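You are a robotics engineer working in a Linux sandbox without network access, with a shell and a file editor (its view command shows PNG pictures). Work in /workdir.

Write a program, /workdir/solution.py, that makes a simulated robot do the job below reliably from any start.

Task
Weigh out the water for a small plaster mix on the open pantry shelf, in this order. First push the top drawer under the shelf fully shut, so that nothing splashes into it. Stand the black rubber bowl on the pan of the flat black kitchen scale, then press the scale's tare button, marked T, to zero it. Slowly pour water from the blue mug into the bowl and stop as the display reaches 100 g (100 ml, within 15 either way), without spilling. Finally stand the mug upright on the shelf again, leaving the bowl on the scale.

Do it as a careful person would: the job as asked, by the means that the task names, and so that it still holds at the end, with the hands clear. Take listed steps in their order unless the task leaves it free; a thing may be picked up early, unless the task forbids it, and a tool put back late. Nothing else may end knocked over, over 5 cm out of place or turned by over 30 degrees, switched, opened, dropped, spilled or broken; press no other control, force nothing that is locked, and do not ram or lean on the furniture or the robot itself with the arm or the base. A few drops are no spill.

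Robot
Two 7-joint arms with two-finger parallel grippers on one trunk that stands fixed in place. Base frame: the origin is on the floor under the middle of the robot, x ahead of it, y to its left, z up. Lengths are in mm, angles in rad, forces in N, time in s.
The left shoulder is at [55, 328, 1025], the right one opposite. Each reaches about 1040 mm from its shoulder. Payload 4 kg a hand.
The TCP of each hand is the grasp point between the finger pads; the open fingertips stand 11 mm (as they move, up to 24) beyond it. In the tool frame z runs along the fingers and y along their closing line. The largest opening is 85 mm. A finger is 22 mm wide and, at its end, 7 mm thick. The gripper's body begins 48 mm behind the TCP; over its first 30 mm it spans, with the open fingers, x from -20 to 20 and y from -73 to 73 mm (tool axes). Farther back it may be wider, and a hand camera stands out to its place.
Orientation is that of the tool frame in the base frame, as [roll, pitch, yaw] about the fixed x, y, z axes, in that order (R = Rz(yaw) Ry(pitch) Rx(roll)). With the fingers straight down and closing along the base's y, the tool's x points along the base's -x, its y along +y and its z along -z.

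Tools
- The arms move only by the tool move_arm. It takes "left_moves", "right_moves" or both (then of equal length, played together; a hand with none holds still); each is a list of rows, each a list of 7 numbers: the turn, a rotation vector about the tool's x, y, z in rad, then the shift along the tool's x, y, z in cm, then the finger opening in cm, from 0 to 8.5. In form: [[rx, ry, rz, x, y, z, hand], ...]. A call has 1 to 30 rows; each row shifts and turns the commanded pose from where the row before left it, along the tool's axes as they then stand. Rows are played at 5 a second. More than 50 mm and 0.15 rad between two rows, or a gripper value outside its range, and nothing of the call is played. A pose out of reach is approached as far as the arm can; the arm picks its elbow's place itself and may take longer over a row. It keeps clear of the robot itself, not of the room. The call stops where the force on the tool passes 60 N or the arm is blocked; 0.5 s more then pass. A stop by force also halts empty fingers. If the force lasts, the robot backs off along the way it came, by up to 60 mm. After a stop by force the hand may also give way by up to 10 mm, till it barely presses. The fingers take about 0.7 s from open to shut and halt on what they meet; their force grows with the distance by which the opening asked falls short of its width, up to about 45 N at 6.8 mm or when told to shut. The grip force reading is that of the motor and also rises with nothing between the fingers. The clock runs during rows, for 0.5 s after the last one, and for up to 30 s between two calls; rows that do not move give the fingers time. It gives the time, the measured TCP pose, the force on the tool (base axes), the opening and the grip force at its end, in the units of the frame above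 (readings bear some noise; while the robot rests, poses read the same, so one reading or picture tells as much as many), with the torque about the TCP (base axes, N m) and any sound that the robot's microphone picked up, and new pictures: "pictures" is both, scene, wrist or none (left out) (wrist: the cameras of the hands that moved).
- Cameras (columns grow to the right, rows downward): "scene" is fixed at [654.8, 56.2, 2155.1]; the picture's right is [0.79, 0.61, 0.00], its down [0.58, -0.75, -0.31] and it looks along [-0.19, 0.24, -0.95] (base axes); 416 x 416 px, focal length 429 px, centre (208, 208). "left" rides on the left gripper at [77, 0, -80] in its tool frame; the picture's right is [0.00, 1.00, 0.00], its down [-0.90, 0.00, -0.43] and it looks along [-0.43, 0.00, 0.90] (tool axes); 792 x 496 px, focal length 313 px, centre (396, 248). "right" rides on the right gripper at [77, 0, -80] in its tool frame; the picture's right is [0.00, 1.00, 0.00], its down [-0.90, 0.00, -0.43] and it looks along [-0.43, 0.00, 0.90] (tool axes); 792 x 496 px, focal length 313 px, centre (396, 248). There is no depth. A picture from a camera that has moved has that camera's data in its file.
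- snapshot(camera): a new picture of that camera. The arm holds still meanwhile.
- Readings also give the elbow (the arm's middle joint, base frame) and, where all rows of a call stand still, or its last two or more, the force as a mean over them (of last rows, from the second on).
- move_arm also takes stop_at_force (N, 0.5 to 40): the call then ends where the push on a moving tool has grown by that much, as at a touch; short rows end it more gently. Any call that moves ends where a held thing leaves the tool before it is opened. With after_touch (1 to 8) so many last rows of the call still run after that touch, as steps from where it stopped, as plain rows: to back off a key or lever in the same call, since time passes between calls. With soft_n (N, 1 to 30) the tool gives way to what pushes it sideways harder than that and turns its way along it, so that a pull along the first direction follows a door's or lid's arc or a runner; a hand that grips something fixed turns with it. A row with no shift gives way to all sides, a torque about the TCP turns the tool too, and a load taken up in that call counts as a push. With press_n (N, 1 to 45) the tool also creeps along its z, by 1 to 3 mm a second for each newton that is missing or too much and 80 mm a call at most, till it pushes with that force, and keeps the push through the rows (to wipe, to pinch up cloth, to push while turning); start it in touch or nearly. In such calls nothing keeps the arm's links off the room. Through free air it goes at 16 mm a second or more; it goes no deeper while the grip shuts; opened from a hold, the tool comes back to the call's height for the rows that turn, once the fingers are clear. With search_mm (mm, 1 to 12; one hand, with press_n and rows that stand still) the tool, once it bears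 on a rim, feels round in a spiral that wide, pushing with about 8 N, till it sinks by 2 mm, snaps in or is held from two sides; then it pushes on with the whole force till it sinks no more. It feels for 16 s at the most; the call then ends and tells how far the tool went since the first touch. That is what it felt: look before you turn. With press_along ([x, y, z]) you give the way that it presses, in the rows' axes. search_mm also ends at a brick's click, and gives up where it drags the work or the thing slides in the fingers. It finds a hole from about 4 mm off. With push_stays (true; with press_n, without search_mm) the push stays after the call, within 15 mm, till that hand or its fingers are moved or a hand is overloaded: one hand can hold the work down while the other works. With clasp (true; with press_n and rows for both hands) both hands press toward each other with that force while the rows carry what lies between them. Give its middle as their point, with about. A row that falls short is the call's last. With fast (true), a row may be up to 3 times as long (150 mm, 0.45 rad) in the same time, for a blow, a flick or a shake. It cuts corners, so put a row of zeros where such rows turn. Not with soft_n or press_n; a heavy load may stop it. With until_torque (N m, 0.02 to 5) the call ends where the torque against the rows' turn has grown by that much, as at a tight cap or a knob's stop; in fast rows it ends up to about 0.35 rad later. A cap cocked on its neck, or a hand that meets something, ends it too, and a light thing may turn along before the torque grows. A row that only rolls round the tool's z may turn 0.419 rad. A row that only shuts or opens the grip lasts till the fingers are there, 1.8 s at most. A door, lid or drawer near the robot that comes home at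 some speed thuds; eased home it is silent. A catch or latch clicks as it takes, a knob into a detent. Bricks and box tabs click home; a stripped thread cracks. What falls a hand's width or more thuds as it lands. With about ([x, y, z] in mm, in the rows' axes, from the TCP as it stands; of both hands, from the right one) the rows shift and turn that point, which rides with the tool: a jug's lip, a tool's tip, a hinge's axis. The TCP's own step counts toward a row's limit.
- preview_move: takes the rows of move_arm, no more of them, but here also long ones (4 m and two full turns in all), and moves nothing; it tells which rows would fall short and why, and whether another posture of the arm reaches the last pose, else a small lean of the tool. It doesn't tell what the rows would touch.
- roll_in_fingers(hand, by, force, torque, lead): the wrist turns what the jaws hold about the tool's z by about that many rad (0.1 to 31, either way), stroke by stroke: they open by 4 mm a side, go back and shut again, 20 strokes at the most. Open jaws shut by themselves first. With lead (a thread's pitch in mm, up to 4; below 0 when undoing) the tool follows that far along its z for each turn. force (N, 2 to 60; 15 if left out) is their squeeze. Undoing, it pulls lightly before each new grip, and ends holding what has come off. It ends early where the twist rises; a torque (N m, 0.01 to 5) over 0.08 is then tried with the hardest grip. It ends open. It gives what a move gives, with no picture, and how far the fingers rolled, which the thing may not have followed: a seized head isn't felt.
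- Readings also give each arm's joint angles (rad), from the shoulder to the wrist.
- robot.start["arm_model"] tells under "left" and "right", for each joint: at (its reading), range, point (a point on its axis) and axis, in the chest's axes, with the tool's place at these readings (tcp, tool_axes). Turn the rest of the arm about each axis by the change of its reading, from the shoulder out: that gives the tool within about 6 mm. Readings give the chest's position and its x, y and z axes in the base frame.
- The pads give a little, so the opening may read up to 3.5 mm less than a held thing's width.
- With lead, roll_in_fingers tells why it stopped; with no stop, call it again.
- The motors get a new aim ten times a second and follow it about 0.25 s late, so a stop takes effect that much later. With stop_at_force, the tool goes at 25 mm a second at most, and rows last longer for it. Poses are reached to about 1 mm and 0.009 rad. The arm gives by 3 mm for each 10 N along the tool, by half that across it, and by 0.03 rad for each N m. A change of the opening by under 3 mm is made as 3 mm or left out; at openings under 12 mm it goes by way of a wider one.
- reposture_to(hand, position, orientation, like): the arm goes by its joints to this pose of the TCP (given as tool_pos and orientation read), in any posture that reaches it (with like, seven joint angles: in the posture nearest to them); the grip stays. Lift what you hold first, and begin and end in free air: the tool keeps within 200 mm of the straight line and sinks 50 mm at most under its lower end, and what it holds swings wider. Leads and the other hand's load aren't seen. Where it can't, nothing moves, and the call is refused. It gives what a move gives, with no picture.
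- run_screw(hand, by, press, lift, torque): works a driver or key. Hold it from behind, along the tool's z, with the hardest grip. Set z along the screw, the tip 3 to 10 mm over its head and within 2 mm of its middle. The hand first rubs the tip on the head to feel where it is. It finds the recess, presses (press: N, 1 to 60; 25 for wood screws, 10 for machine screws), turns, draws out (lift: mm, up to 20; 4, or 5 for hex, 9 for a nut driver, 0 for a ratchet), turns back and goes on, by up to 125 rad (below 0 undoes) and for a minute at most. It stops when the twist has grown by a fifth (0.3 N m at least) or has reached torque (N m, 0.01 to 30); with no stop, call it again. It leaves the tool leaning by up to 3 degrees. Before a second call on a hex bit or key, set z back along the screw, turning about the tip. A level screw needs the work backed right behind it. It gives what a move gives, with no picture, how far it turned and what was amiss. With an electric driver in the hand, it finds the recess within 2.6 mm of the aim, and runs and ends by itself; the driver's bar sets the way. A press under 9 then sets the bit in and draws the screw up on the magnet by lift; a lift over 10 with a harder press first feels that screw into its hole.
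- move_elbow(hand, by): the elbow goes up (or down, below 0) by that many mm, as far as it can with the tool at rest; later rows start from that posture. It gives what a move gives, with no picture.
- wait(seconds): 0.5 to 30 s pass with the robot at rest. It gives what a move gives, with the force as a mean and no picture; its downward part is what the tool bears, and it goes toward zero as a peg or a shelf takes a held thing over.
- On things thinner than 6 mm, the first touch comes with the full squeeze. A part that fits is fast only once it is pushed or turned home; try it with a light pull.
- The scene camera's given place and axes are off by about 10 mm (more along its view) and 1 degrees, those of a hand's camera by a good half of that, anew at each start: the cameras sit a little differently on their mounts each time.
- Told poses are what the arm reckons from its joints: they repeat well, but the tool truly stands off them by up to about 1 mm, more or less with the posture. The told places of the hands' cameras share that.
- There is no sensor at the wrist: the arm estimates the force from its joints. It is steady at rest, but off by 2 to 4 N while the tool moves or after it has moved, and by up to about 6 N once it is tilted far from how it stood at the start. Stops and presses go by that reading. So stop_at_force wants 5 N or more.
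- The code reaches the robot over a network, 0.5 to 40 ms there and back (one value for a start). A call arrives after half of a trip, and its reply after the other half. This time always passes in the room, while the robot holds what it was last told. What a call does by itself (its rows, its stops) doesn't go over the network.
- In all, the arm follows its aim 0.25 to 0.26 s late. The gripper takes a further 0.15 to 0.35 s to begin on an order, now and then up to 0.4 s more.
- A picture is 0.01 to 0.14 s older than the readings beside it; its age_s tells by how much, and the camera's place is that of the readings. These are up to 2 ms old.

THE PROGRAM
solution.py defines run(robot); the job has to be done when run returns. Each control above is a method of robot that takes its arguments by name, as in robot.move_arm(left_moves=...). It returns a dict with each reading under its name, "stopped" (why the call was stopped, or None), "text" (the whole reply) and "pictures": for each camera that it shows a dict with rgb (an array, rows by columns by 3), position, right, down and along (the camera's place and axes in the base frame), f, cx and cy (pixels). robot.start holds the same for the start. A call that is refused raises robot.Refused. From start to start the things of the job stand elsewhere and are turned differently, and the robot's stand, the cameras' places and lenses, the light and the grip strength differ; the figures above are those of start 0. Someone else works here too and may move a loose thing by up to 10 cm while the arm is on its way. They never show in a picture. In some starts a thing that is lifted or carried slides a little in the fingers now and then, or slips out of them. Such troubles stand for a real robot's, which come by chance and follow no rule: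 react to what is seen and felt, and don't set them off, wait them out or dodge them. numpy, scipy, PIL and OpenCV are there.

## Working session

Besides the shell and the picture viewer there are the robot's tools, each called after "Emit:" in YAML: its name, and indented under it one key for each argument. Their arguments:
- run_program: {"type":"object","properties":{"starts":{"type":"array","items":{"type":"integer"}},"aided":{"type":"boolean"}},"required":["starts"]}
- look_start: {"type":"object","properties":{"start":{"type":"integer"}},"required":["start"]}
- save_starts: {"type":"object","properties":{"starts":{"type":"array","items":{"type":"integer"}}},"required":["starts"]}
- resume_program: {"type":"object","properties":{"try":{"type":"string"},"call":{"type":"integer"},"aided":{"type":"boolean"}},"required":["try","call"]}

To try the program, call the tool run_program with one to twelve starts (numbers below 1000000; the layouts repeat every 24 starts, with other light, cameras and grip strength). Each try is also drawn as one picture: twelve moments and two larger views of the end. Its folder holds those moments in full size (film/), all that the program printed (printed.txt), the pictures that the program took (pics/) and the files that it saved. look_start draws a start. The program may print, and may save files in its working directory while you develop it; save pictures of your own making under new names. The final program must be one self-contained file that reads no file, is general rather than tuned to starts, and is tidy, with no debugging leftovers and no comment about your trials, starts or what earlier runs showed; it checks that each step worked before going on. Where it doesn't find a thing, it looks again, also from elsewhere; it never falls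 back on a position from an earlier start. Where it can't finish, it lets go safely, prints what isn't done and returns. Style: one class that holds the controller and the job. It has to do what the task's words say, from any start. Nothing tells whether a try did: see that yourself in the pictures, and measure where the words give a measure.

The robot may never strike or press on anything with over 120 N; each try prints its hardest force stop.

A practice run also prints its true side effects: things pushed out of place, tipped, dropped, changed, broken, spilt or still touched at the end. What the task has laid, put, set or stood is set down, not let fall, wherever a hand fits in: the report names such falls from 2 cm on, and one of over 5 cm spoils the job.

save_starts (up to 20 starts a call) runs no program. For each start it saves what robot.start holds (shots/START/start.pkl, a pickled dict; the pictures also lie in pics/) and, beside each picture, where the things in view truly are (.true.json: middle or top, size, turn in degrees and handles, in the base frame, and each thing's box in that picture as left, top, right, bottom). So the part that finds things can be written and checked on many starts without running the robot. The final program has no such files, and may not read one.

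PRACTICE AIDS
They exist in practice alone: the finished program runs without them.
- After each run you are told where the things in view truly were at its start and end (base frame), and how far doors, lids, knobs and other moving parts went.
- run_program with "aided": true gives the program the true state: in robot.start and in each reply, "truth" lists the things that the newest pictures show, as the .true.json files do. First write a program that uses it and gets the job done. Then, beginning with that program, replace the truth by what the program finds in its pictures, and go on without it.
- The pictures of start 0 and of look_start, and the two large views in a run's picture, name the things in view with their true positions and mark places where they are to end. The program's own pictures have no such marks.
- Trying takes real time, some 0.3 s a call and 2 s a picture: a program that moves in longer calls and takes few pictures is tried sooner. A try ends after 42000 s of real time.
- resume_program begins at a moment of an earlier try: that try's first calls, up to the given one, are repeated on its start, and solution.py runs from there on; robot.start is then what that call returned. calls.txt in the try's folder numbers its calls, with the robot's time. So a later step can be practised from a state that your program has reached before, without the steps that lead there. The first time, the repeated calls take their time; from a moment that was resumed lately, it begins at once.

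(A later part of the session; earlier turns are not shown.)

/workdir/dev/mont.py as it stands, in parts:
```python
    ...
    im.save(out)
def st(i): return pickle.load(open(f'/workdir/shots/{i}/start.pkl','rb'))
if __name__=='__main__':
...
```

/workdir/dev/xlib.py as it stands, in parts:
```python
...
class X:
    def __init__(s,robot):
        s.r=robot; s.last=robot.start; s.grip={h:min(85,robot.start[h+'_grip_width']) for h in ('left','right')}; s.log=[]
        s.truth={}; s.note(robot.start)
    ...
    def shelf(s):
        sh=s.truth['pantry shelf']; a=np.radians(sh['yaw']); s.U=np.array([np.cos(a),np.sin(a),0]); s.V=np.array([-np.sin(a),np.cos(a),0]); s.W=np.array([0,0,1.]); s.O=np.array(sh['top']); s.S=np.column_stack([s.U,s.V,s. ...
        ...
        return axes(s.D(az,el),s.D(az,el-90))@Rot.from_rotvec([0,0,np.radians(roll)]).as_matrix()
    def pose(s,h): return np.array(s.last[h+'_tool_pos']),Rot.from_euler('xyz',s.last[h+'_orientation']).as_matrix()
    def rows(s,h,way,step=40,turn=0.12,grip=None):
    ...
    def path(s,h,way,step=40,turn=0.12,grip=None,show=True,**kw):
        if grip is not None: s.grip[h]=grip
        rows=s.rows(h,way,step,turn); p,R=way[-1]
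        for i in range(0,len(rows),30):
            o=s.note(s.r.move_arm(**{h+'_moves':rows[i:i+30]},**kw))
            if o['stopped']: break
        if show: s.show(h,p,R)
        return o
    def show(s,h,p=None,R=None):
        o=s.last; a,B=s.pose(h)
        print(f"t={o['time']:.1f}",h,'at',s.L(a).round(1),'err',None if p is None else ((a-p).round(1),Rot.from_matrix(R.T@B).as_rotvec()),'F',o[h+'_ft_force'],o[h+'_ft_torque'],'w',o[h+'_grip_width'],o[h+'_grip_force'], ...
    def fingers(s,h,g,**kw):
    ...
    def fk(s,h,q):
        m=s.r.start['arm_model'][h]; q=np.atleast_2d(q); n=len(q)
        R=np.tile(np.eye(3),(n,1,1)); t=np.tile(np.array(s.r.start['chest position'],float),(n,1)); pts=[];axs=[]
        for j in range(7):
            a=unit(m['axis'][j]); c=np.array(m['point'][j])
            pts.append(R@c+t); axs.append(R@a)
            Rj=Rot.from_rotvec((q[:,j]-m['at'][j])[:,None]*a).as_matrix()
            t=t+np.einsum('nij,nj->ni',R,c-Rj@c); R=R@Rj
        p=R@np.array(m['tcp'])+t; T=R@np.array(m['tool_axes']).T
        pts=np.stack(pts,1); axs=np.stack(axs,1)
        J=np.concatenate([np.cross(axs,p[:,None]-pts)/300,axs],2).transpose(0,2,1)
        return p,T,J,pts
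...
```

View /workdir/dev/m.png

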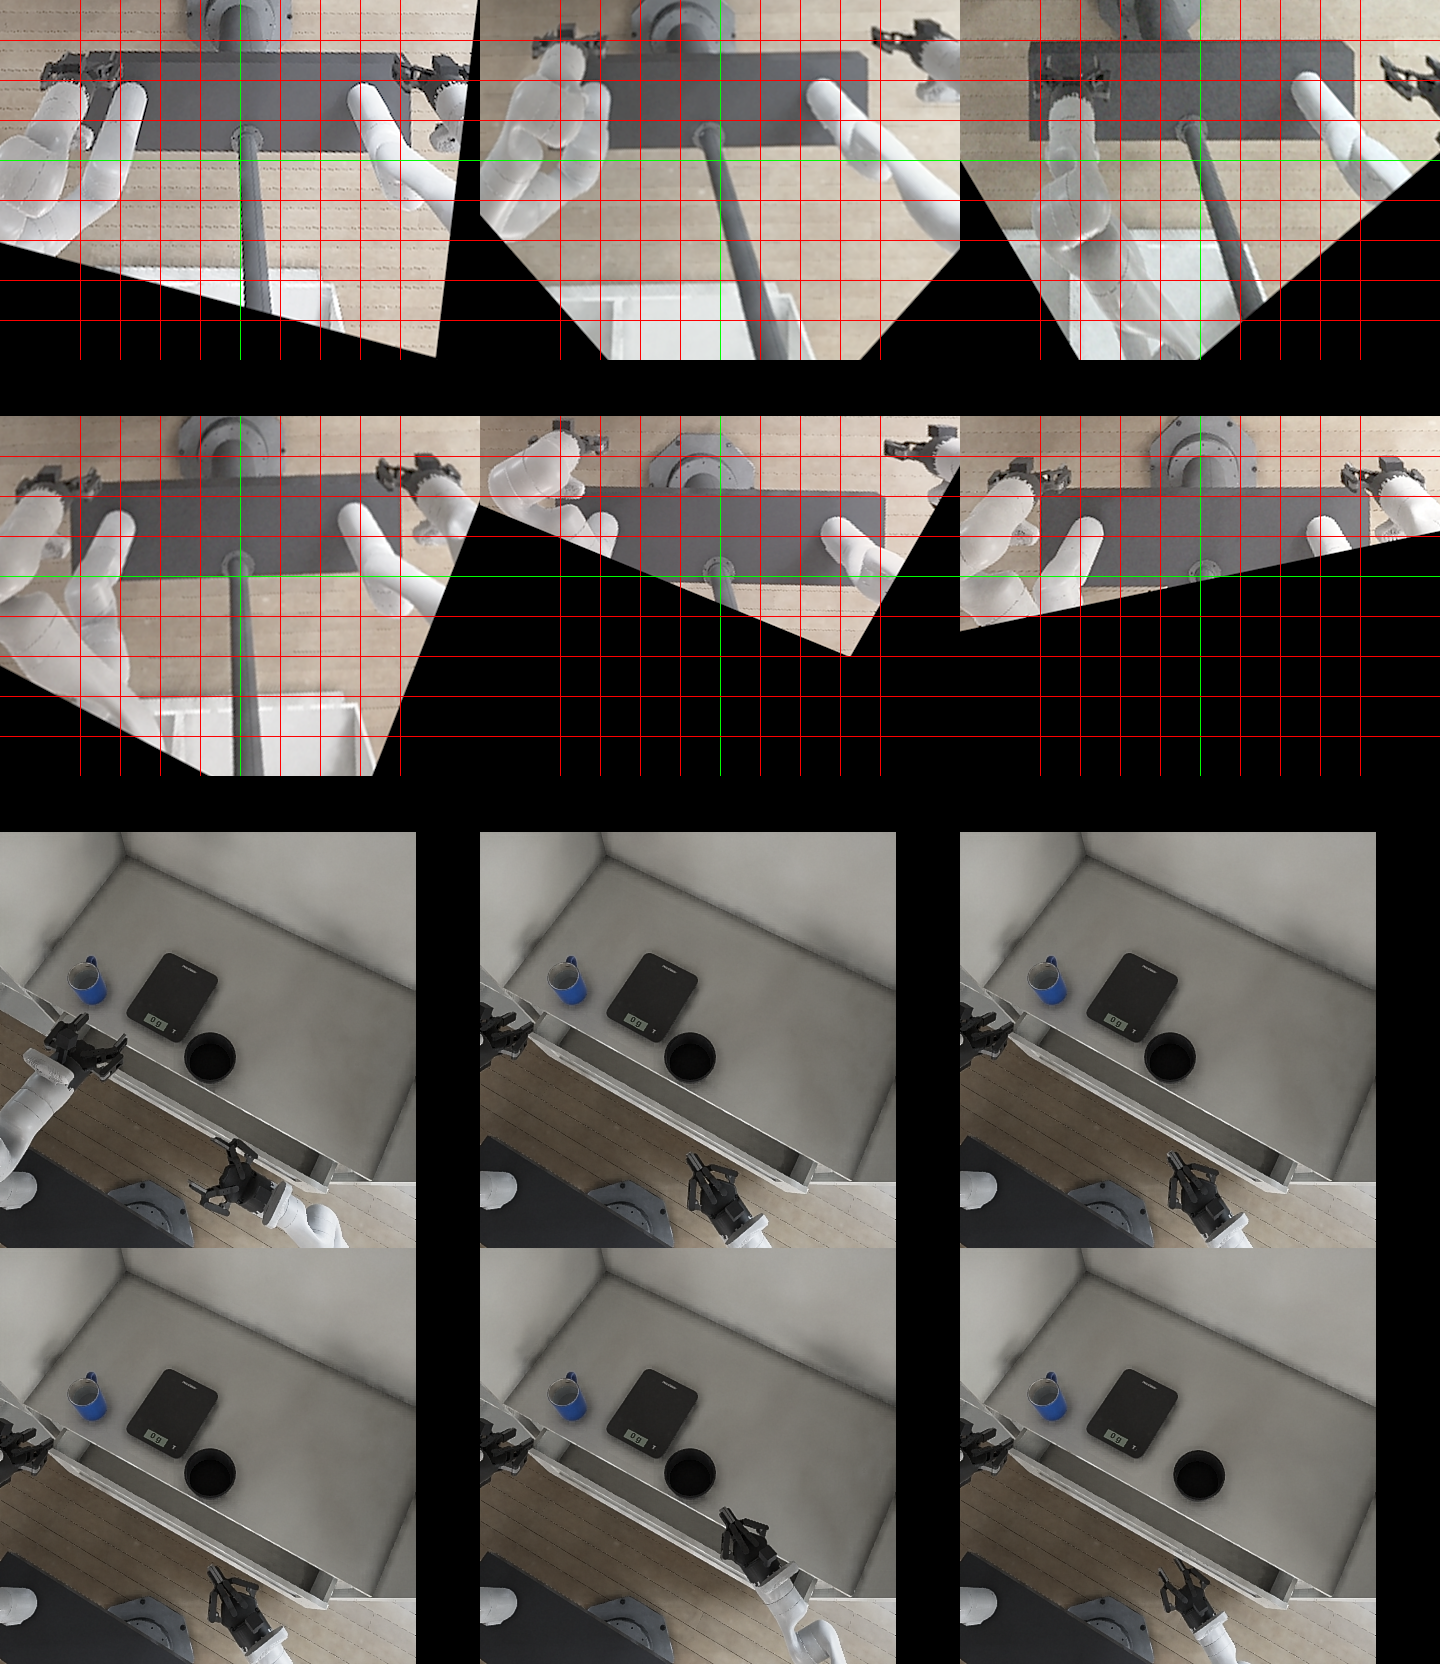

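```bash
cd /workdir; cat > dev/core.py <<'E'
"""Weigh 100 g of water into the rubber bowl on the pantry shelf.

Lengths are in mm and angles in rad. Poses are 4 x 4 frames in the base frame. A thing's frame
lies in the middle of its foot; the mug's x points along its handle and the scale's y away from
its display. The bay's frame lies in the middle of the shelf top, with y pointing into the pantry.
"""
import cv2
import numpy as np
from scipy.optimize import least_squares
from scipy.spatial.transform import Rotation

HANDS = ("left", "right")
DEG = np.pi / 180
X, Y, Z = np.eye(3)

SHELF_HEIGHT = 1034.0
SHELF_HALF = (509.0, 259.0)
SHELF_THICKNESS = 15.0
RAIL_TOP, RAIL_MIDDLE, RAIL_SHUT = -70.0, -80.0, -228.0
SCALE_SIZE = (170.0, 220.0, 18.0)
PAN = (0.0, 18.0, 18.0)
BUTTON = (55.0, -86.0, 21.0)
DISPLAY = (0.0, -86.0, 18.5)
DISPLAY_SIZE = (60.0, 24.0)
# The middle line of each vessel's wall: radius at the foot, radius at the rim, height, half thickness.
WALLS = {"bowl": (50.5, 57.5, 60.0, 2.0), "mug": (37.5, 37.5, 95.0, 1.5)}
HANDLE = np.array([(42, 0, 79), (52, 0, 81), (62, 0, 77), (69, 0, 68), (71, 0, 57), (68, 0, 45),
                   (61, 0, 35), (52, 0, 28), (42, 0, 24)], float)
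HANDLE_RADIUS = 7.0
ABOVE_THINGS = 105.0
CAMERA = np.array([[0, -0.903, -0.43, 77], [1, 0, 0, 0], [0, -0.43, 0.903, -80], [0, 0, 0, 1]])
MARGINS = {"walls": 8, "shelf": 8, "drawer": 10, "scale": 8, "bowl": 10, "mug": 10, "handle": 10, "robot": 30}

WIDE, PINCH_OPEN = 85.0, 34.0
TARGET_GRAMS = 100


def frame(place=(0, 0, 0), turn=(0, 0, 0)):
    """Frames from places and rotation vectors, over any leading axes."""
    place, turn = np.broadcast_arrays(np.asarray(place, float), np.asarray(turn, float))
    out = np.tile(np.eye(4), place.shape[:-1] + (1, 1))
    out[..., :3, :3] = Rotation.from_rotvec(turn.reshape(-1, 3).copy()).as_matrix().reshape(place.shape + (3,))
    out[..., :3, 3] = place
    return out


def along(axis, amount):
    return frame(place=np.multiply.outer(amount, axis))


def about(axis, angle):
    return frame(turn=np.multiply.outer(angle, axis))


def aim(heading, dip, roll=0.0):
    """The tool pointing toward a heading and dipping under the level, its camera on top."""
    return about(Z, heading) @ about(Y, np.pi / 2 + dip) @ about(Z, np.pi + roll)


def place_of(poses):
    return poses[..., :3, 3]


def heading_of(vectors):
    return np.arctan2(vectors[..., 1], vectors[..., 0])


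def turn_of(poses):
    return Rotation.from_matrix(poses[..., :3, :3].reshape(-1, 3, 3)).as_rotvec().reshape(poses.shape[:-2] + (3,))


def carry(poses, points):
    """Points (m, 3) given in each of the frames, in the frames' parent."""
    return np.asarray(points, float) @ np.swapaxes(poses[..., :3, :3], -1, -2) + poses[..., None, :3, 3]


def ring(radius, height, count):
    angle = np.arange(count) * 2 * np.pi / count
    return np.stack([radius * np.cos(angle), radius * np.sin(angle), np.full(count, float(height))], -1)


def choices(*options):
    """Every combination of the options, one flat array for each."""
    return [grid.ravel() for grid in np.meshgrid(*[np.asarray(o, float) for o in options], indexing="ij")]


def chain(*parts):
    """Ways (n, k, 4, 4) from single poses (n, 4, 4) and runs of poses (n, j, 4, 4)."""
    return np.concatenate([p[:, None] if p.ndim == 3 else p for p in parts], 1)


def fill(ways, step=30.0, turn=0.13):
    """The ways with enough poses put in that none is over a step or a turn from the last."""
    out = [ways[:, :1]]
    for start, end in zip(np.swapaxes(ways, 0, 1), np.swapaxes(ways, 0, 1)[1:]):
        shift, spin = place_of(end) - place_of(start), turn_of(np.linalg.inv(start) @ end)
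        count = max(1, np.linalg.norm(shift, axis=1).max() / step, np.linalg.norm(spin, axis=1).max() / turn)
        share = np.linspace(0, 1, int(np.ceil(count)) + 1)[1:, None]
        out.append(frame(place=shift[:, None] * share) @ start[:, None] @ frame(turn=spin[:, None] * share))
    return np.concatenate(out, 1)


def box_gap(points, low, high):
    """Signed distance from points to a box."""
    out = np.maximum(np.float32(low) - points, points - np.float32(high))
    return np.linalg.norm(np.maximum(out, 0), axis=-1) + np.minimum(out.max(-1), 0)


def ball_gap(points, balls):
    """Distance from points to the nearest of some balls (x, y, z, radius)."""
    gap = np.full(points.shape[:-1], np.inf, np.float32)
    x, y, z = np.ascontiguousarray(np.moveaxis(points, -1, 0))
    for bx, by, bz, radius in np.float32(balls):
        np.minimum(gap, np.sqrt((x - bx) ** 2 + (y - by) ** 2 + (z - bz) ** 2) - radius, out=gap)
    return gap


class WaterWeigher:
    """Shuts the drawer, stands the bowl on the scale, tares, pours and puts the mug back."""

    def __init__(self, robot):
        self.robot = robot
        self.state = robot.start
        self.random = np.random.default_rng(0)
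        self.command = {hand: self.pose(hand) for hand in HANDS}
        self.opening = {hand: WIDE for hand in HANDS}
        self.things = {}
        self.rail = RAIL_SHUT - 110
        self.mount = {}

    # ---- The arms as the planner knows them ----

    def pose(self, hand):
        turn = Rotation.from_euler("xyz", self.state[hand + "_orientation"]).as_rotvec()
        return frame(self.state[hand + "_tool_pos"], turn)

    def joints(self, hand):
        return np.array(self.state[hand + "_joint angles"])

    def limits(self, hand):
        return np.array(self.robot.start["arm_model"][hand]["range"]).T

    def forward(self, hand, joints):
        """Tool poses, and a point on each joint's axis with that axis, for joint angles (n, 7)."""
        model = self.robot.start["arm_model"][hand]
        link = np.tile(frame(self.robot.start["chest position"]), (len(joints), 1, 1))
        points, axes = [], []
        for angle, point, axis in zip((joints - model["at"]).T, np.array(model["point"]), np.array(model["axis"])):
            points.append(link[:, :3, :3] @ point + place_of(link))
            axes.append(link[:, :3, :3] @ axis)
            twist = np.zeros((4, 4))
            twist[:3, :3], twist[:3, 3] = np.cross(np.eye(3), axis), np.cross(point, axis)
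            angle = angle[:, None, None]
            link = link @ (np.eye(4) + np.sin(angle) * twist + (1 - np.cos(angle)) * (twist @ twist))
        tool = frame(model["tcp"], Rotation.from_matrix(np.transpose(model["tool_axes"])).as_rotvec())
        return link @ tool, np.stack(points, 1), np.stack(axes, 1)

    def solve(self, hand, joints, goals, rounds):
        """Least joint motion toward the goals, as the arm does it; also how far off it ends (mm)."""
        for left in range(rounds, -1, -1):
            tool, points, axes = self.forward(hand, joints)
            spin = np.cross(tool[:, :3, :3], goals[:, :3, :3], axis=1).sum(2) / 2
            error = np.hstack([(place_of(goals) - place_of(tool)) / 300, spin])
            if not left:
                return joints, np.abs((tool - goals)[:, :3] * [300, 300, 300, 1]).max((1, 2)), points
            jacobian = np.concatenate([np.cross(axes, place_of(tool)[:, None] - points) / 300, axes], 2)
            square = np.swapaxes(jacobian, 1, 2) @ jacobian + 5e-4 * np.eye(6)
            step = (jacobian @ np.linalg.solve(square, error[..., None]))[..., 0]
            step /= np.maximum(1, np.abs(step).max(1, keepdims=True) / 0.5)
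            joints = np.clip(joints + step, *self.limits(hand))

    @staticmethod
    def fingertip(opening):
        """How far the fingertips stand beyond the TCP."""
        return 57 * np.sqrt(1 - (opening / 114 - 0.11) ** 2) - 33

    def hand_balls(self, opening):
        """The hand as balls (x, y, z, radius) in the tool frame."""
        half, tip = opening / 2, self.fingertip(opening)
        corner, pivot = np.array([half + 24, tip - 52]), np.array([55 + 0.08 * opening, -66 - 0.26 * opening])
        finger = [(7, half + 4, tip - 4, 4), (4, half + 7, tip - 13, 7), (4, half + 7, tip - 23, 7),
                  (4, half + 7, tip - 33, 7), (9, half + 11, tip - 48, 10), (11, half / 2 + 10, tip / 2 - 62, 8),
                  (6, *corner, 9), (6, *(corner + pivot) / 2, 9), (6, *pivot, 9)]
        fingers = [(sx * x, sy * y, z, r) for x, y, z, r in finger for sx in (-1, 1) for sy in (-1, 1)]
        body = [(0, 0, -69, 20), (0, -22, -82, 21), (0, 22, -82, 21), (-40, 0, -102, 22), (82, 0, -100, 21),
                (52, 0, -115, 12), (65, -27, -157, 22), (65, 27, -157, 22), (0, 0, -128, 42), (0, 0, -170, 42),
                (0, 0, -215, 42), (0, 0, -255, 44), (0, 0, -305, 60)]
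        return np.array(fingers + body, float)

    @staticmethod
    def vessel_balls(name):
        """A vessel's outside as small balls in its own frame."""
        foot, rim, height, half = WALLS[name]
        wall = np.vstack([ring(foot + (rim - foot) * s, half + (height - 2 * half) * s, 16) for s in (0, .4, .7, 1)])
        balls = np.column_stack([wall, np.full(len(wall), half)])
        if name == "mug":
            balls = np.vstack([balls, np.column_stack([HANDLE, np.full(len(HANDLE), HANDLE_RADIUS)])])
        return balls

    @staticmethod
    def arm_balls(points):
        """Upper arm and forearm as ball centres and radii, from the points on the joints' axes."""
        shoulder, elbow, wrist = (points[..., k, None, :] for k in (1, 3, 5))
        upper = shoulder + (elbow - shoulder) * np.array([.4, .6, .8, 1])[:, None]
        lower = elbow + (wrist - elbow) * np.array([.25, .5, .75])[:, None]
        return np.concatenate([upper, lower], -2), np.array([50, 50, 55, 70, 55, 50, 55.0])

    def body_balls(self, hand, joints):
        """A whole arm with its hand, coarsely, at each of the joint angles (n, 7)."""
        tool, points, _ = self.forward(hand, joints)
        centres, radii = self.arm_balls(points)
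        coarse = np.array([(0, -40, -15, 35), (0, 40, -15, 35), (0, -42, -68, 40), (0, 42, -68, 40),
                           (75, 0, -105, 32), (-10, 0, -120, 55), (35, 0, -160, 62), (0, 0, -235, 48),
                           (0, 0, -305, 62)], float)
        centres = np.concatenate([centres, carry(tool, coarse[:, :3])], 1)
        return np.column_stack([centres.reshape(-1, 3), np.tile(np.r_[radii, coarse[:, 3]], len(joints))])

    # ---- Clearance ----

    def gap(self, name, points, hand):
        """Distance from points to one kind of obstacle, as it concerns this hand."""
        if name == "robot":
            other = self.other(hand)
            trunk = np.minimum(box_gap(points, (-100, -470, 0), (170, 470, 745)),
                               box_gap(points, (-90, -32, 0), (-26, 32, 2000)))
            arm = ball_gap(points, self.body_balls(other, self.joints(other)[None]))
            return np.minimum(np.minimum(trunk, arm), points[..., 0] + 300)
        owner = {"handle": "mug", "mug": "mug", "bowl": "bowl", "scale": "scale"}.get(name, "bay")
        if owner not in self.things:
            return np.full(points.shape[:-1], np.inf)
        pose = np.float32(self.things[owner])
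        local = (points - place_of(pose)) @ pose[:3, :3]
        wide, deep = SHELF_HALF
        if name == "walls":
            out, inward = wide - np.abs(local[..., 0]), -deep - local[..., 1]
            sides = np.hypot(np.maximum(out, 0), np.maximum(inward, 0)) + np.minimum(np.maximum(out, inward), 0)
            return np.minimum(sides, deep - local[..., 1])
        if name in ("shelf", "things"):
            top = ABOVE_THINGS if name == "things" else 0
            front = -deep - 35 * (name == "things")
            return box_gap(local, (-wide, front, -SHELF_THICKNESS), (wide, deep, top))
        if name == "drawer":
            return box_gap(local, (-wide, self.rail, -1100), (wide, deep, RAIL_TOP))
        if name == "scale":
            half = np.array(SCALE_SIZE) / 2
            return box_gap(local - np.float32(Z * half), -half, half)
        if name == "handle":
            return ball_gap(local, self.vessel_balls("mug")[-len(HANDLE):])
        foot, rim, height, half = WALLS[name]
        level = np.clip(local[..., 2], 0, height - half)
        aside = np.hypot(local[..., 0], local[..., 1]) - foot - (rim - foot) * level / height
        return np.hypot(aside, local[..., 2] - level) - half

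    def crowding(self, hand, centres, radii, margins, ease=8.0):
        """For each row of ball centres a cost that grows near obstacles; infinite within a margin."""
        cost = np.zeros(len(centres))
        centres = np.float32(centres)
        for name, margin in margins.items():
            alive = np.flatnonzero(np.isfinite(cost))
            if margin is not None and len(alive):
                spare = (self.gap(name, centres[alive], hand) - radii).reshape(len(alive), -1).min(1) - margin
                cost[alive] += np.where(spare < 0, np.inf, 2 * np.exp(-np.abs(spare) / ease))
        return cost

    def hand_cost(self, hand, ways, opening, **margins):
        balls = self.hand_balls(opening)
        return self.crowding(hand, carry(fill(ways), balls[:, :3]), balls[:, 3], {**MARGINS, **margins})

    def load_cost(self, hand, ways, name, **margins):
        """The cost of a vessel's own ways, which may start or end on the shelf."""
        balls = self.vessel_balls(name)
        own = {name: None, "shelf": None, "drawer": None, **({"handle": None} if name == "mug" else {})}
        return self.crowding(hand, carry(fill(ways), balls[:, :3]), balls[:, 3], {**MARGINS, **own, **margins})

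    # ---- Planning ----

    @staticmethod
    def other(hand):
        return HANDS[hand == "left"]

    def bearing(self, hand, pose):
        """The heading from this hand's shoulder to a frame."""
        return heading_of(place_of(pose) - self.robot.start["arm_model"][hand]["point"][1])

    def overreach(self, hand, ways):
        """A cost for ways that take the wrist very far from the shoulder or very near it."""
        shoulder = np.add(self.robot.start["arm_model"][hand]["point"][1], self.robot.start["chest position"])
        reach = np.linalg.norm(carry(ways, [(0, 0, -310)])[..., 0, :] - shoulder, axis=-1)
        spare = np.minimum(728 - reach, reach - 265).min(1)
        return np.where(spare < 0, np.inf, 2 * np.exp(-np.abs(spare) / 25))

    def postures(self, hand, ways, from_here=False, tries=8):
        """The arm's cost for each way, and its joint angles along it from the best posture.

        from_here leads the ways on from the present posture.
        """
        count, (low, high) = len(ways), self.limits(hand)
        if from_here:
            steps, tries = fill(chain(np.tile(self.command[hand], (count, 1, 1)), ways)), 1
            joints = np.tile(self.joints(hand), (count, 1))
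        else:
            steps = np.repeat(fill(ways), tries, 0)
            joints = self.random.uniform((-1.5, .2, -2, .8, -1.8, -1.5, -2.2), (1, 1.2, 1, 2, 1.8, 1.5, 2.2),
                                         (count * tries, 7))
            joints[::tries] = self.joints(hand)
        joints = self.solve(hand, joints, steps[:, 0], 3 if from_here else 20)[0]
        track, misses, points = [], [], []
        for goals in np.swapaxes(steps, 0, 1):
            joints, miss, axis_points = self.solve(hand, joints, goals, 2)
            track.append(joints), misses.append(miss), points.append(axis_points)
        track, points = np.stack(track, 1), np.stack(points, 1)
        spare = np.minimum(track - low, high - track).min(1)
        spare[:, 3] = np.minimum(spare[:, 3], track[:, :, 3].min(1) - 0.25)
        pace = np.abs(np.diff(track, axis=1, prepend=track[:, :1])).max((1, 2))
        cost = 3 * np.exp(-spare / 0.15).sum(1) + 12 * pace ** 2 + 0.08 * np.abs(track[:, 0] - self.joints(hand)).sum(1)
        cost += np.maximum(0, SHELF_HEIGHT + 120 - points[:, :, 3, 2].min(1)) / 100
        cost[(np.max(misses, 0) > 2) | (spare.min(1) < (0 if from_here else 0.06)) | (pace > 0.6)] = np.inf
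        alive = np.isfinite(cost)
        if alive.any():
            room = {"walls": 10, "shelf": 10, "drawer": 10, "bowl": 15, "mug": 15, "robot": 15 if from_here else 30}
            cost[alive] += self.crowding(hand, *self.arm_balls(points[alive]), room, ease=25)
        best = cost.reshape(count, tries).argmin(1) + np.arange(count) * tries
        return cost[best], track[best]

    def plan(self, hand, ways, cost, from_here=False, keep=100):
        """The best of the ways: its whole cost, its index and the joint angles along it."""
        cost = cost + self.overreach(hand, ways)
        order = np.argsort(cost)[:np.isfinite(cost).sum()]
        if not len(order):
            return np.inf, None, None
        if len(order) > keep:
            order = order[np.unique((np.linspace(0, 1, keep) ** 2.5 * (len(order) - keep)).astype(int) + np.arange(keep))]
        arm, tracks = self.postures(hand, ways[order], from_here)
        best = np.argmin(cost[order] + arm)
        return cost[order[best]] + arm[best], order[best], tracks[best]

    # ---- Moving ----

    def play(self, hand, steps, **options):
        """Moves through closely spaced poses. Returns why the move was stopped, if it was."""
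        for first in range(0, len(steps), 30):
            part = steps[first:first + 30]
            moves = np.linalg.inv(np.concatenate([self.command[hand][None], part[:-1]])) @ part
            rows = np.column_stack([turn_of(moves), place_of(moves) / 10, np.full(len(part), self.opening[hand] / 10)])
            self.state = self.robot.move_arm(**{hand + "_moves": rows.tolist()}, **options)
            short = "out of reach" in self.state["text"]
            self.command[hand] = self.pose(hand) if self.state["stopped"] or short else part[-1]
            if short:
                raise RuntimeError(f"the {hand} arm fell short of its way")
            if self.state["stopped"]:
                return self.state["stopped"]
        return None

    def feel(self, hand, goal, force, step=4.0):
        """Moves slowly toward the goal till the push has grown by this force. Tells whether it did."""
        steps = fill(np.array([[self.command[hand], goal]]), step, 0.02)[0, 1:]
        return bool(self.play(hand, steps, stop_at_force=force))

    def go(self, hand, *poses, step=30.0, turn=0.1):
        """Moves through the poses, easing off toward the last; any stop is an error."""
        steps = fill(np.array([[self.command[hand], *poses]]), step, turn)
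        steps = np.concatenate([steps[0, 1:-1], fill(steps[:, -2:], step / 2, turn / 2)[0, 1:]])
        stopped = self.play(hand, steps)
        if stopped:
            raise RuntimeError(stopped)

    def grip(self, hand, opening):
        """Sets the fingers and returns the opening that they come to."""
        self.opening[hand] = opening
        self.play(hand, self.command[hand][None])
        return self.state[hand + "_grip_width"]

    def swing(self, hand, goal):
        """Goes by the joints to a posture, staying above everything that may stand on the shelf."""
        start = self.joints(hand)
        balls = self.hand_balls(WIDE)
        margins = {"walls": 8, "things": 0, "drawer": 8, "robot": 20}
        for spread in (0.5, 1.0, 1.5):
            vias = (start + goal) / 2 + self.random.normal(size=(120, 7)) * np.linspace(0, spread, 120)[:, None]
            vias = np.clip(vias, *(self.limits(hand) * 0.95 + 0.02))
            tracks = np.concatenate([np.linspace(start, vias, 15, axis=1), np.linspace(vias, goal, 15, axis=1)], 1)
            tools, points, _ = self.forward(hand, tracks[:, 1:-1].reshape(-1, 7))
            centres, radii = self.arm_balls(points)
            centres = np.concatenate([centres, carry(tools, balls[:, :3])], 1).reshape(len(vias), -1, len(radii) + len(balls), 3)
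            cost = self.crowding(hand, centres, np.r_[radii, balls[:, 3]], margins, ease=30)
            cost += 0.5 * np.linalg.norm(np.diff(tracks, axis=1), axis=2).sum(1)
            if np.isfinite(cost.min()):
                break
        else:
            raise RuntimeError(f"no free way for the {hand} arm")
        via = vias[cost.argmin()]
        legs = [(start, goal)] if cost.argmin() == 0 else [(start, via), (via, goal)]
        for first, last in legs:
            for joints in np.linspace(first, last, int(np.abs(last - first).max() / 0.8) + 2)[1:]:
                tool = self.forward(hand, joints[None])[0][0]
                self.state = self.robot.reposture_to(
                    hand=hand, position=place_of(tool).tolist(), like=joints.tolist(),
                    orientation=Rotation.from_matrix(tool[:3, :3]).as_euler("xyz").tolist())
                self.command[hand] = self.pose(hand)
                if self.state["stopped"]:
                    raise RuntimeError(self.state["stopped"])

    def lifted(self, poses, spare=25.0):
        """The tool poses raised till the whole hand is above everything on the shelf."""
        balls = self.hand_balls(WIDE)
        lowest = (carry(poses, balls[:, :3])[..., 2] - balls[:, 3]).min(-1)
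        return along(Z, np.maximum(0, SHELF_HEIGHT + ABOVE_THINGS + spare - lowest)) @ poses

    def park(self, hand):
        """Takes the hand back toward its own shoulder and out to its side."""
        side = 1 if hand == "left" else -1
        swivel, reach, height, dip = choices(np.arange(0, 100, 15) * DEG * side, (420, 500), (1250, 1330), (30 * DEG, 55 * DEG))
        shoulder = np.multiply(self.robot.start["arm_model"][hand]["point"][1], (1, 1, 0))
        ways = chain(frame(shoulder) @ about(Z, swivel) @ along(X, reach) @ along(Z, height) @ aim(0, dip))
        cost = self.hand_cost(hand, ways, WIDE, walls=50, things=40) + np.abs(np.abs(swivel) - 35 * DEG)
        cost += 3 * np.exp(-self.gap("things", place_of(ways[:, 0]), hand) / 100)
        total, _, track = self.plan(hand, ways, cost, keep=30)
        if not np.isfinite(total):
            raise RuntimeError(f"no place to park the {hand} arm")
        self.swing(hand, track[0])
E
cat > dev/job.py <<'E'

    # ---- Ways for the steps of the job ----

    def drawer_ways(self, hand):
        """Pushes on the drawer's top rail with shut fingers: ready, at the rail, shut."""
        bay = self.things["bay"]
        across, slant, dip, roll = choices(np.arange(-240, 241, 60), np.arange(-45, 46, 15) * DEG,
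                                           np.array([5, 15, 25]) * DEG, np.array([-90, 0, 90]) * DEG)
        tool = bay @ along(X, across) @ along(Z, RAIL_MIDDLE) @ aim(np.pi / 2 + slant, dip, roll)
        tool = tool @ along(Z, -self.fingertip(0) + 2)
        inward = bay[:3, 1]
        corners = carry(tool, [(x, y, self.fingertip(0) - 1) for x in (-10, 10) for y in (-6.5, 6.5)])
        lead = corners[np.arange(len(tool)), np.argmax(corners @ inward, 1)] - place_of(bay)
        tool = along(Z, 0.7 * (RAIL_MIDDLE - lead[:, 2])) @ along(inward, -lead @ inward) @ tool
        ways = chain(*[along(inward, depth) @ tool for depth in (self.rail - 35, RAIL_SHUT + 5)])
        cost = self.hand_cost(hand, ways, 0, drawer=None) + np.abs(across) / 300 + np.abs(slant) + 0.3 * np.abs(roll)
        return ways, cost + self.hand_cost(hand, ways[:, :1], WIDE, things=2, drawer=10)

    def pinches(self, hand, name):
        """Grips on a vessel's rim, one finger inside, with their costs."""
        vessel = self.things[name]
        foot, rim, height, _ = WALLS[name]
        veer, dip, side = choices(np.arange(-60, 61, 15) * DEG, np.arange(30, 81, 10) * DEG, (-1, 1))
        lean = np.arctan((rim - foot) / height)
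        grips = (frame(place_of(vessel)) @ about(Z, self.bearing(hand, vessel) + veer) @ along(Y, side * rim)
                 @ along(Z, height) @ about(X, -side * lean) @ along(Z, -10) @ aim(0, dip) @ along(Z, -8))
        ways = self.approach(grips, 45)
        cost = self.hand_cost(hand, ways, PINCH_OPEN, **{name: 1.5}, **({"handle": 4} if name == "mug" else {}))
        return ways, cost + 0.3 * np.abs(veer) + np.maximum(0, 55 * DEG - dip) * 2

    def approach(self, grips, back):
        """Ways to the grips: from above the things, to just before the vessel, to the grip."""
        before = grips @ along(Z, -back)
        return chain(self.lifted(before @ along(Z, -45)), before, grips)

    def move_ways(self, hand, name, pinches, cost, spots, turns, lift):
        """Ways that pinch a vessel, carry it to one of the spots, turned, and leave it there."""
        vessel = self.things[name]
        good = np.argsort(cost + self.overreach(hand, pinches))[:min(np.isfinite(cost).sum(), 24)]
        pick, spot, turn = choices(good, range(len(spots)), turns)
        pick, spot = pick.astype(int), spot.astype(int)
        start = np.tile(vessel, (len(pick), 1, 1))
        end = frame(spots[spot] - place_of(vessel)) @ start @ about(Z, turn)
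        level = np.maximum(vessel[2, 3], end[:, 2, 3]) + lift
        load = chain(start, along(Z, level - vessel[2, 3]) @ start, along(Z, level - end[:, 2, 3]) @ end, end)
        tools = load @ (np.linalg.inv(vessel) @ pinches[pick, -1])[:, None]
        leave = self.approach(tools[:, -1], 45)[:, ::-1]
        free = {name: None, **({"handle": None} if name == "mug" else {})}
        cost = cost[pick] + self.overreach(hand, chain(tools, leave))
        alive = np.isfinite(cost)
        if alive.any():
            cost[alive] += self.hand_cost(hand, chain(tools, leave)[alive], 20, **free) / 2
            cost[alive] += self.load_cost(hand, load[alive, 1:3], name, walls=0, scale=3) / 2
        return chain(pinches[pick], tools[:, 1:], leave[:, 1:]), cost, end

    def bowl_ways(self, hand):
        pan = carry(self.things["scale"], [PAN])
        swing = self.bearing(hand, frame(pan[0])) - self.bearing(hand, self.things["bowl"])
        turns = swing + np.arange(-45, 46, 15) * DEG
        return self.move_ways(hand, "bowl", *self.pinches(hand, "bowl"), pan, turns, 15)[:2]

    def tare_ways(self, hand):
        """Presses on the button with the lowest edge of the shut fingers: above, near, down."""
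        button = frame(carry(self.things["scale"], [BUTTON])[0])
        veer, dip = choices(np.arange(-45, 46, 15) * DEG, np.arange(25, 81, 10) * DEG)
        press = button @ aim(self.bearing(hand, button) + veer, dip) @ frame((9, 0, 1 - self.fingertip(0)))
        ways = chain(self.lifted(press @ along(Z, -40)), along(Z, 15) @ press, along(Z, -4) @ press)
        cost = self.hand_cost(hand, ways, 0, scale=None) + 0.3 * np.abs(veer) + np.abs(dip - 60 * DEG)
        return ways, cost

    def clasps(self, hand):
        """Grips round the mug's body, with their costs."""
        mug = self.things["mug"]
        veer, dip, height = choices(np.arange(-78, 79, 6) * DEG, np.arange(10, 61, 10) * DEG, (50, 60, 70))
        grips = frame(place_of(mug)) @ along(Z, height) @ aim(self.bearing(hand, mug) + veer, dip)
        ways = self.approach(grips, 65)
        cost = self.hand_cost(hand, ways, WIDE, mug=1.5, handle=4, walls=6) + self.overreach(hand, ways)
        return ways, cost + 0.3 * np.abs(veer) + (height - 50) / 40

    def pour_poses(self, hold, lip, heading, tilts):
        """The mug's poses over the bowl at each tilt, as low as it and the hand can go.

        hold is the tool in the mug's frame and lip the angle on its rim that pours; the tool
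        keeps its heading throughout. Also returns the lip's heights over the bowl's rim.
        """
        _, radius, height, _ = WALLS["mug"]
        tilted = about(Y, tilts) @ (frame((-radius, 0, -height)) @ about(Z, -lip))[:, None]
        facing = heading[:, None] - heading_of((tilted @ hold[:, None])[..., :3, 2])
        poses = about(Z, facing) @ along(X, -28) @ tilted
        hand, mug = self.hand_balls(2 * radius)[:-3], self.vessel_balls("mug")
        centres = np.concatenate([carry(poses @ hold[:, None], hand[:, :3]), carry(poses, mug[:, :3])], 2)
        radii = np.r_[hand[:, 3], mug[:, 3]]
        _, rim, depth, _ = WALLS["bowl"]
        outside = np.hypot(centres[..., 0], centres[..., 1]) - radii - rim - 14
        floor = 12 - np.clip(2 * outside, 0, depth - 5)
        rise = (floor + radii - centres[..., 2]).max(2)
        return frame(place_of(self.things["bowl"])) @ along(Z, depth + rise) @ poses, rise

    def pour_ways(self, hand, most=14):
        """Ways that clasp the mug, bring it over the bowl and tilt it, with their costs and settings."""
        mug = self.things["mug"]
        clasps, cost = self.clasps(hand)
        good = np.argsort(cost)[:np.isfinite(cost).sum()]
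        if not len(good):
            return clasps, cost, None
        good = good[np.unique((np.linspace(0, 1, most) ** 2 * (len(good) - 1) * 0.8).astype(int))]
        pick, aside, veer = choices(good, np.array([-85, -70, -55, -40, 40, 55, 70, 85]) * DEG, np.arange(-45, 46, 15) * DEG)
        hold = np.linalg.inv(mug) @ clasps[pick.astype(int), -1]
        lip = heading_of(hold[:, :3, 2]) + aside
        ok = np.cos(lip) < np.cos(50 * DEG)
        pick, aside, veer, hold, lip = pick[ok].astype(int), aside[ok], veer[ok], hold[ok], lip[ok]
        heading = self.bearing(hand, self.things["bowl"]) + veer
        tilts = np.array([0, 20, 40, 55, 70, 82]) * DEG
        poses, rise = self.pour_poses(hold, lip, heading, tilts)
        start = np.tile(mug, (len(pick), 1, 1))
        load = chain(start, along(Z, poses[:, 0, 2, 3] - mug[2, 3]) @ start, poses)
        tools = load @ hold[:, None]
        cost = cost[pick] + self.overreach(hand, tools) + rise[:, 3:].mean(1) / 15 + 0.3 * np.abs(veer)
        cost += np.maximum(0, np.abs(aside) + np.arcsin(-hold[:, 2, 2]) - 100 * DEG) * 5
        alive = np.isfinite(cost)
        if alive.any():
            cost[alive] += self.hand_cost(hand, tools[alive, 1:], 78, mug=None, handle=None, bowl=6, walls=4) / 2
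            cost[alive] += self.load_cost(hand, load[alive, 1:], "mug", bowl=4, walls=0) / 2
        return chain(clasps[pick], tools[:, 1:]), cost, (hold, lip, heading)

    def watch_ways(self, hand, busy):
        """Poses whose camera sees the display past the balls that the other arm will sweep."""
        display = self.things["scale"] @ frame(DISPLAY)
        veer, dip, distance, above = choices(np.arange(-90, 91, 15) * DEG, np.arange(30, 71, 10) * DEG,
                                             (170, 220, 280, 350, 430), (5 * DEG, 22 * DEG))
        heading = self.bearing(hand, display) + veer
        eyes = frame(place_of(display)) @ aim(heading, dip) @ along(Z, -distance)
        tools = eyes @ about(Y, 25.5 * DEG - above) @ frame(-place_of(CAMERA))
        ways = chain(self.lifted(tools), tools)
        cost = self.hand_cost(hand, ways, WIDE, robot=None) + self.overreach(hand, ways)
        cost += distance / np.sqrt(np.sin(dip)) / 100
        alive = np.flatnonzero(np.isfinite(cost))
        balls = self.hand_balls(WIDE)
        spare = (ball_gap(np.float32(carry(ways[alive], balls[:, :3])), busy) - balls[:, 3]).min((1, 2)) - 35
        corners = carry(display, [(x, y, 0) for x in (-30, 0, 30) for y in (-12, 12)])
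        sight = corners[:, None] + (place_of(eyes)[alive, None, None] - corners[:, None]) * np.linspace(0.05, 1, 20)[:, None]
        seen = np.minimum(ball_gap(np.float32(sight), busy), self.gap("bowl", sight, hand)).min((1, 2))
        cost[alive] += np.where((spare < 0) | (seen < 0), np.inf, 2 * np.exp(-np.abs(spare) / 25) + 2 * np.exp(-np.abs(seen) / 10))
        return ways, cost
E
cat > dev/lay.py <<'E'
import pickle, json, numpy as np
def truth(i):
    t={}
    for j in (i%24,i%24+24):
        for c in ['scene','left','right']:
            try: t.update({x['name']:x for x in json.load(open(f'/workdir/shots/{j}/pics/000_{c}.true.json'))['things']})
            except FileNotFoundError: pass
    return t
def things(t,frame):
    out={}
    if 'top pantry drawer' in t:
        d=t['top pantry drawer']; a=-np.array(d['axis']); a/=np.linalg.norm(a); yaw=np.arctan2(a[1],a[0])-np.pi/2
        U=np.array([np.cos(yaw),np.sin(yaw),0]); c=np.array(d['handles'][0])+a*(222+d['now'])-U*12.3; c[2]=1034
        out['bay']=frame(c,(0,0,yaw))
    if 'rubber bowl' in t:
        b=t['rubber bowl']; out['bowl']=frame([*b['centre'][:2],b['foot_top_z'][0]])
    if 'mug' in t:
        m=t['mug']; a=np.radians(m['yaw']); out['mug']=frame([m['centre'][0]-19*np.cos(a),m['centre'][1]-19*np.sin(a),m['foot_top_z'][0]],(0,0,a))
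    if 'kitchen scale' in t:
        s=t['kitchen scale']; out['scale']=frame([*s['centre'][:2],1034],(0,0,np.radians(s['yaw'])))
    elif 'kitchen scale pan' in t:
        s=t['kitchen scale pan']; out['scale']=frame([*s['top'][:2],1034],(0,0,np.radians(s['yaw'])))@frame((0,-18,0))
    return out
E
cat > dev/off1.py <<'E'
import sys,time; sys.path.insert(0,'dev')
import lay,pickle
exec(open('dev/core.py').read()+open('dev/job.py').read())
np.set_printoptions(precision=2, suppress=True, linewidth=200)
class Fake:
    def __init__(s,i): s.start=pickle.load(open(f'shots/{i}/start.pkl','rb')); s.n=0
    def reposture_to(s,hand,position,orientation,like):
        st=dict(s.w.state); st[hand+'_tool_pos']=position; st[hand+'_orientation']=orientation; st[hand+'_joint angles']=like; s.n+=1; return st
def desc(w,h,T): 
    z=T[:3,2]; return f"veer {np.degrees((heading_of(z)-w.bearing(h,T)+np.pi)%(2*np.pi)-np.pi):.0f} dip {np.degrees(np.arcsin(-z[2])):.0f} z {T[2,3]-1034:.0f}"
for i in map(int,sys.argv[1:]):
    r=Fake(i); w=WaterWeigher(r); r.w=w; w.things=lay.things(lay.truth(i),frame); t0=time.time()
    print('=====',i,{k:(np.linalg.inv(w.things['bay'])@v)[:2,3].round() for k,v in w.things.items()})
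    for h in HANDS:
        q=w.solve(h,w.joints(h)[None],(along(Z,70)@w.pose(h))[None],10)[0][0]; w.state=dict(w.state); w.state[h+'_joint angles']=q
    for h in HANDS: w.park(h)
    print('park',r.n,[place_of(w.pose(h)) for h in HANDS],round(time.time()-t0,1))
    def both(name,f,k=-1):
        for h in HANDS:
            t0=time.time(); out=f(h); c,j,tr=w.plan(h,out[0],out[1]); 
            if np.isfinite(c): print(' ',name,h,'cost %.1f (hand %.1f) n=%d'%(c,out[1][j],np.isfinite(out[1]).sum()),desc(w,h,out[0][j,k]),tr[0],round(time.time()-t0,1), ('lip %.0f aside %.0f'%(np.degrees(out[2][1][j]),np.degrees(out[2][1][j]-heading_of(out[2][0][j,:3,2])))+' '+desc(w,h,out[0][j,-2])) if name=='pour' else '')
    both('drawer',w.drawer_ways); w.rail=RAIL_SHUT
    both('bowl',w.bowl_ways,2)
    w.things['bowl']=frame(carry(w.things['scale'],[PAN])[0])
    both('tare',w.tare_ways)
    both('pour',w.pour_ways,2)
E
python3 dev/off1.py 0 1 2 12
```

```text
===== 0 {'bay': array([-0.,  0.]), 'bowl': array([444., -74.]), 'mug': array([-106., -199.]), 'scale': array([106., -86.])}
park 7 [array([ 418.63,  538.3 , 1330.  ]), array([ 497.81, -577.6 , 1250.  ])] 0.3
  drawer left cost 2.0 (hand 0.6) n=405 veer 55 dip 15 z -81 [ 1.24  0.8   0.05  1.92 -2.07 -1.47  0.41] 0.2 
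  drawer right cost 1.1 (hand 0.1) n=393 veer -19 dip 25 z -77 [ 1.05  0.73 -0.61  2.   -0.96 -1.09  0.7 ] 0.2 
  bowl left cost 3.0 (hand 2.2) n=168 veer 3 dip 50 z 56 [-0.1   0.56 -0.51  0.96  0.46  1.   -0.49] 0.5 
  bowl right cost 5.5 (hand 4.3) n=9 veer 8 dip 30 z 54 [ 0.71  0.67  0.35  0.99 -0.8   0.58  0.82] 0.1 
  tare left cost 1.2 (hand 0.9) n=30 veer 15 dip 55 z 41 [-2.3  -0.03 -2.41  1.59  0.22  0.96 -0.42] 0.1 
  tare right cost 1.6 (hand 1.2) n=42 veer 0 dip 35 z 37 [ 1.    0.52  0.19  1.17 -0.22  0.51  0.16] 0.1 
  pour left cost 7.1 (hand 6.0) n=532 veer -36 dip 50 z 70 [-1.1  -0.29  0.19  1.87 -0.64  1.48  1.48] 2.0 lip -207 aside -40 veer -4 dip 46 z 129
  pour right cost 9.1 (hand 7.9) n=72 veer 30 dip 20 z 50 [ 0.35  1.01 -1.4   1.11  0.44  0.54  0.59] 0.5 lip -142 aside -85 veer 10 dip 11 z 151
===== 1 {'bay': array([0., 0.]), 'bowl': array([ 366., -196.]), 'mug': array([-224., -202.]), 'scale': array([ 90., -86.])}
park 9 [array([ 418.63,  538.3 , 1330.  ]), array([ 362.28, -627.88, 1330.  ])] 0.2
  drawer left cost 1.2 (hand 0.3) n=405 veer 26 dip 25 z -77 [ 0.5   0.74 -0.7   2.07 -1.17 -1.33  0.64] 0.2 
  drawer right cost 0.8 (hand 0.0) n=405 veer -33 dip 5 z -85 [ 1.11  0.95 -0.06  1.86 -1.18 -1.39  0.33] 0.2 
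  bowl left cost 4.9 (hand 3.8) n=30 veer -8 dip 30 z 54 [ 0.61  0.66 -0.22  1.   -0.12  0.46  0.43] 0.2 
  tare left cost 1.6 (hand 1.2) n=38 veer 0 dip 35 z 37 [ 0.56  0.51  0.1   1.18 -0.1   0.5   0.06] 0.0 
  tare right cost 1.3 (hand 1.0) n=42 veer 0 dip 45 z 39 [ 0.33  0.47 -0.03  1.12  0.02  0.77 -0.  ] 0.1 
  pour left cost 6.6 (hand 5.7) n=231 veer -12 dip 10 z 60 [-1.37  0.44 -1.47  2.08  0.21 -0.33  0.26] 0.8 lip 54 aside 70 veer -10 dip 22 z 140
  pour right cost 6.6 (hand 5.9) n=197 veer -6 dip 10 z 60 [ 1.06  0.59  0.4   1.38 -0.19 -0.18 -0.04] 0.8 lip 105 aside 70 veer 5 dip 22 z 140
===== 2 {'bay': array([0., 0.]), 'bowl': array([  35., -195.]), 'mug': array([-336., -178.]), 'scale': array([-139.,  -86.])}
park 9 [array([ 361.88,  624.88, 1330.  ]), array([ 362.18, -625.58, 1330.  ])] 0.2
  drawer left cost 1.4 (hand 0.5) n=405 veer 41 dip 25 z -77 [ 1.21  0.7  -0.32  1.91  1.53  1.32 -2.54] 0.2 
  drawer right cost 1.3 (hand 0.3) n=405 veer -41 dip 25 z -77 [ 0.9   0.85 -0.82  1.92  1.69  1.67 -2.54] 0.2 
  bowl left cost 1.2 (hand 1.0) n=126 veer 17 dip 59 z 57 [ 0.84  0.32  0.1   1.18  0.18  1.16 -0.19] 0.3 
  bowl right cost 3.3 (hand 1.9) n=4 veer 13 dip 50 z 56 [ 1.07  0.21  0.99  1.51 -0.64  0.96  0.58] 0.1 
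  tare left cost 1.0 (hand 0.8) n=42 veer 0 dip 55 z 41 [ 0.42  0.2   0.06  1.39 -0.02  0.94  0.02] 0.1 
  tare right cost 1.3 (hand 0.8) n=42 veer 0 dip 55 z 41 [ 0.74  0.49  0.15  0.98 -0.1   1.07  0.06] 0.1 
  pour left cost 6.2 (hand 5.5) n=311 veer 30 dip 30 z 70 [ 0.45  0.03 -0.14  1.91  1.17  1.06 -1.72] 1.3 lip 66 aside 55 veer 5 dip 40 z 133
  pour right cost 6.3 (hand 5.7) n=304 veer 0 dip 20 z 50 [ 0.87  0.49 -0.02  1.41  0.05  0.02 -0.04] 0.8 lip 98 aside 70 veer 5 dip 25 z 138
===== 12 {'bay': array([0., 0.]), 'bowl': array([245., -67.]), 'mug': array([-428.,   72.]), 'scale': array([-165.,  -86.])}
park 8 [array([ 408.45,  681.75, 1330.  ]), array([ 418.75, -682.25, 1330.  ])] 0.2
  drawer left cost 1.2 (hand 0.1) n=405 veer 33 dip 25 z -77 [ 0.92  0.66 -0.49  2.1  -1.43 -1.34  0.51] 0.2 
  drawer right cost 1.4 (hand 0.5) n=405 veer -39 dip 25 z -77 [ 1.23  0.69 -0.13  1.87 -1.59 -1.15  0.65] 0.2 
  bowl left cost 5.4 (hand 4.0) n=35 veer -8 dip 30 z 54 [ 0.4   0.75 -0.66  0.95  0.49  0.51  0.06] 0.2 
  bowl right cost 5.8 (hand 2.7) n=22 veer -12 dip 50 z 56 [ 0.88  0.5   1.07  1.21 -0.47  0.96  0.22] 0.2 
  tare left cost 1.1 (hand 0.8) n=42 veer 0 dip 55 z 41 [-0.16  0.48 -0.96  1.18  0.6   1.09 -0.37] 0.1 
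  tare right cost 1.4 (hand 1.0) n=42 veer 0 dip 45 z 39 [ 0.68  0.42  0.14  1.19 -0.11  0.75  0.08] 0.1 
  pour left cost 9.3 (hand 7.7) n=115 veer 30 dip 20 z 50 [ 0.84  0.95  1.43  1.18 -0.43  0.54 -0.56] 0.6 lip -117 aside -40 veer 24 dip 53 z 127
```

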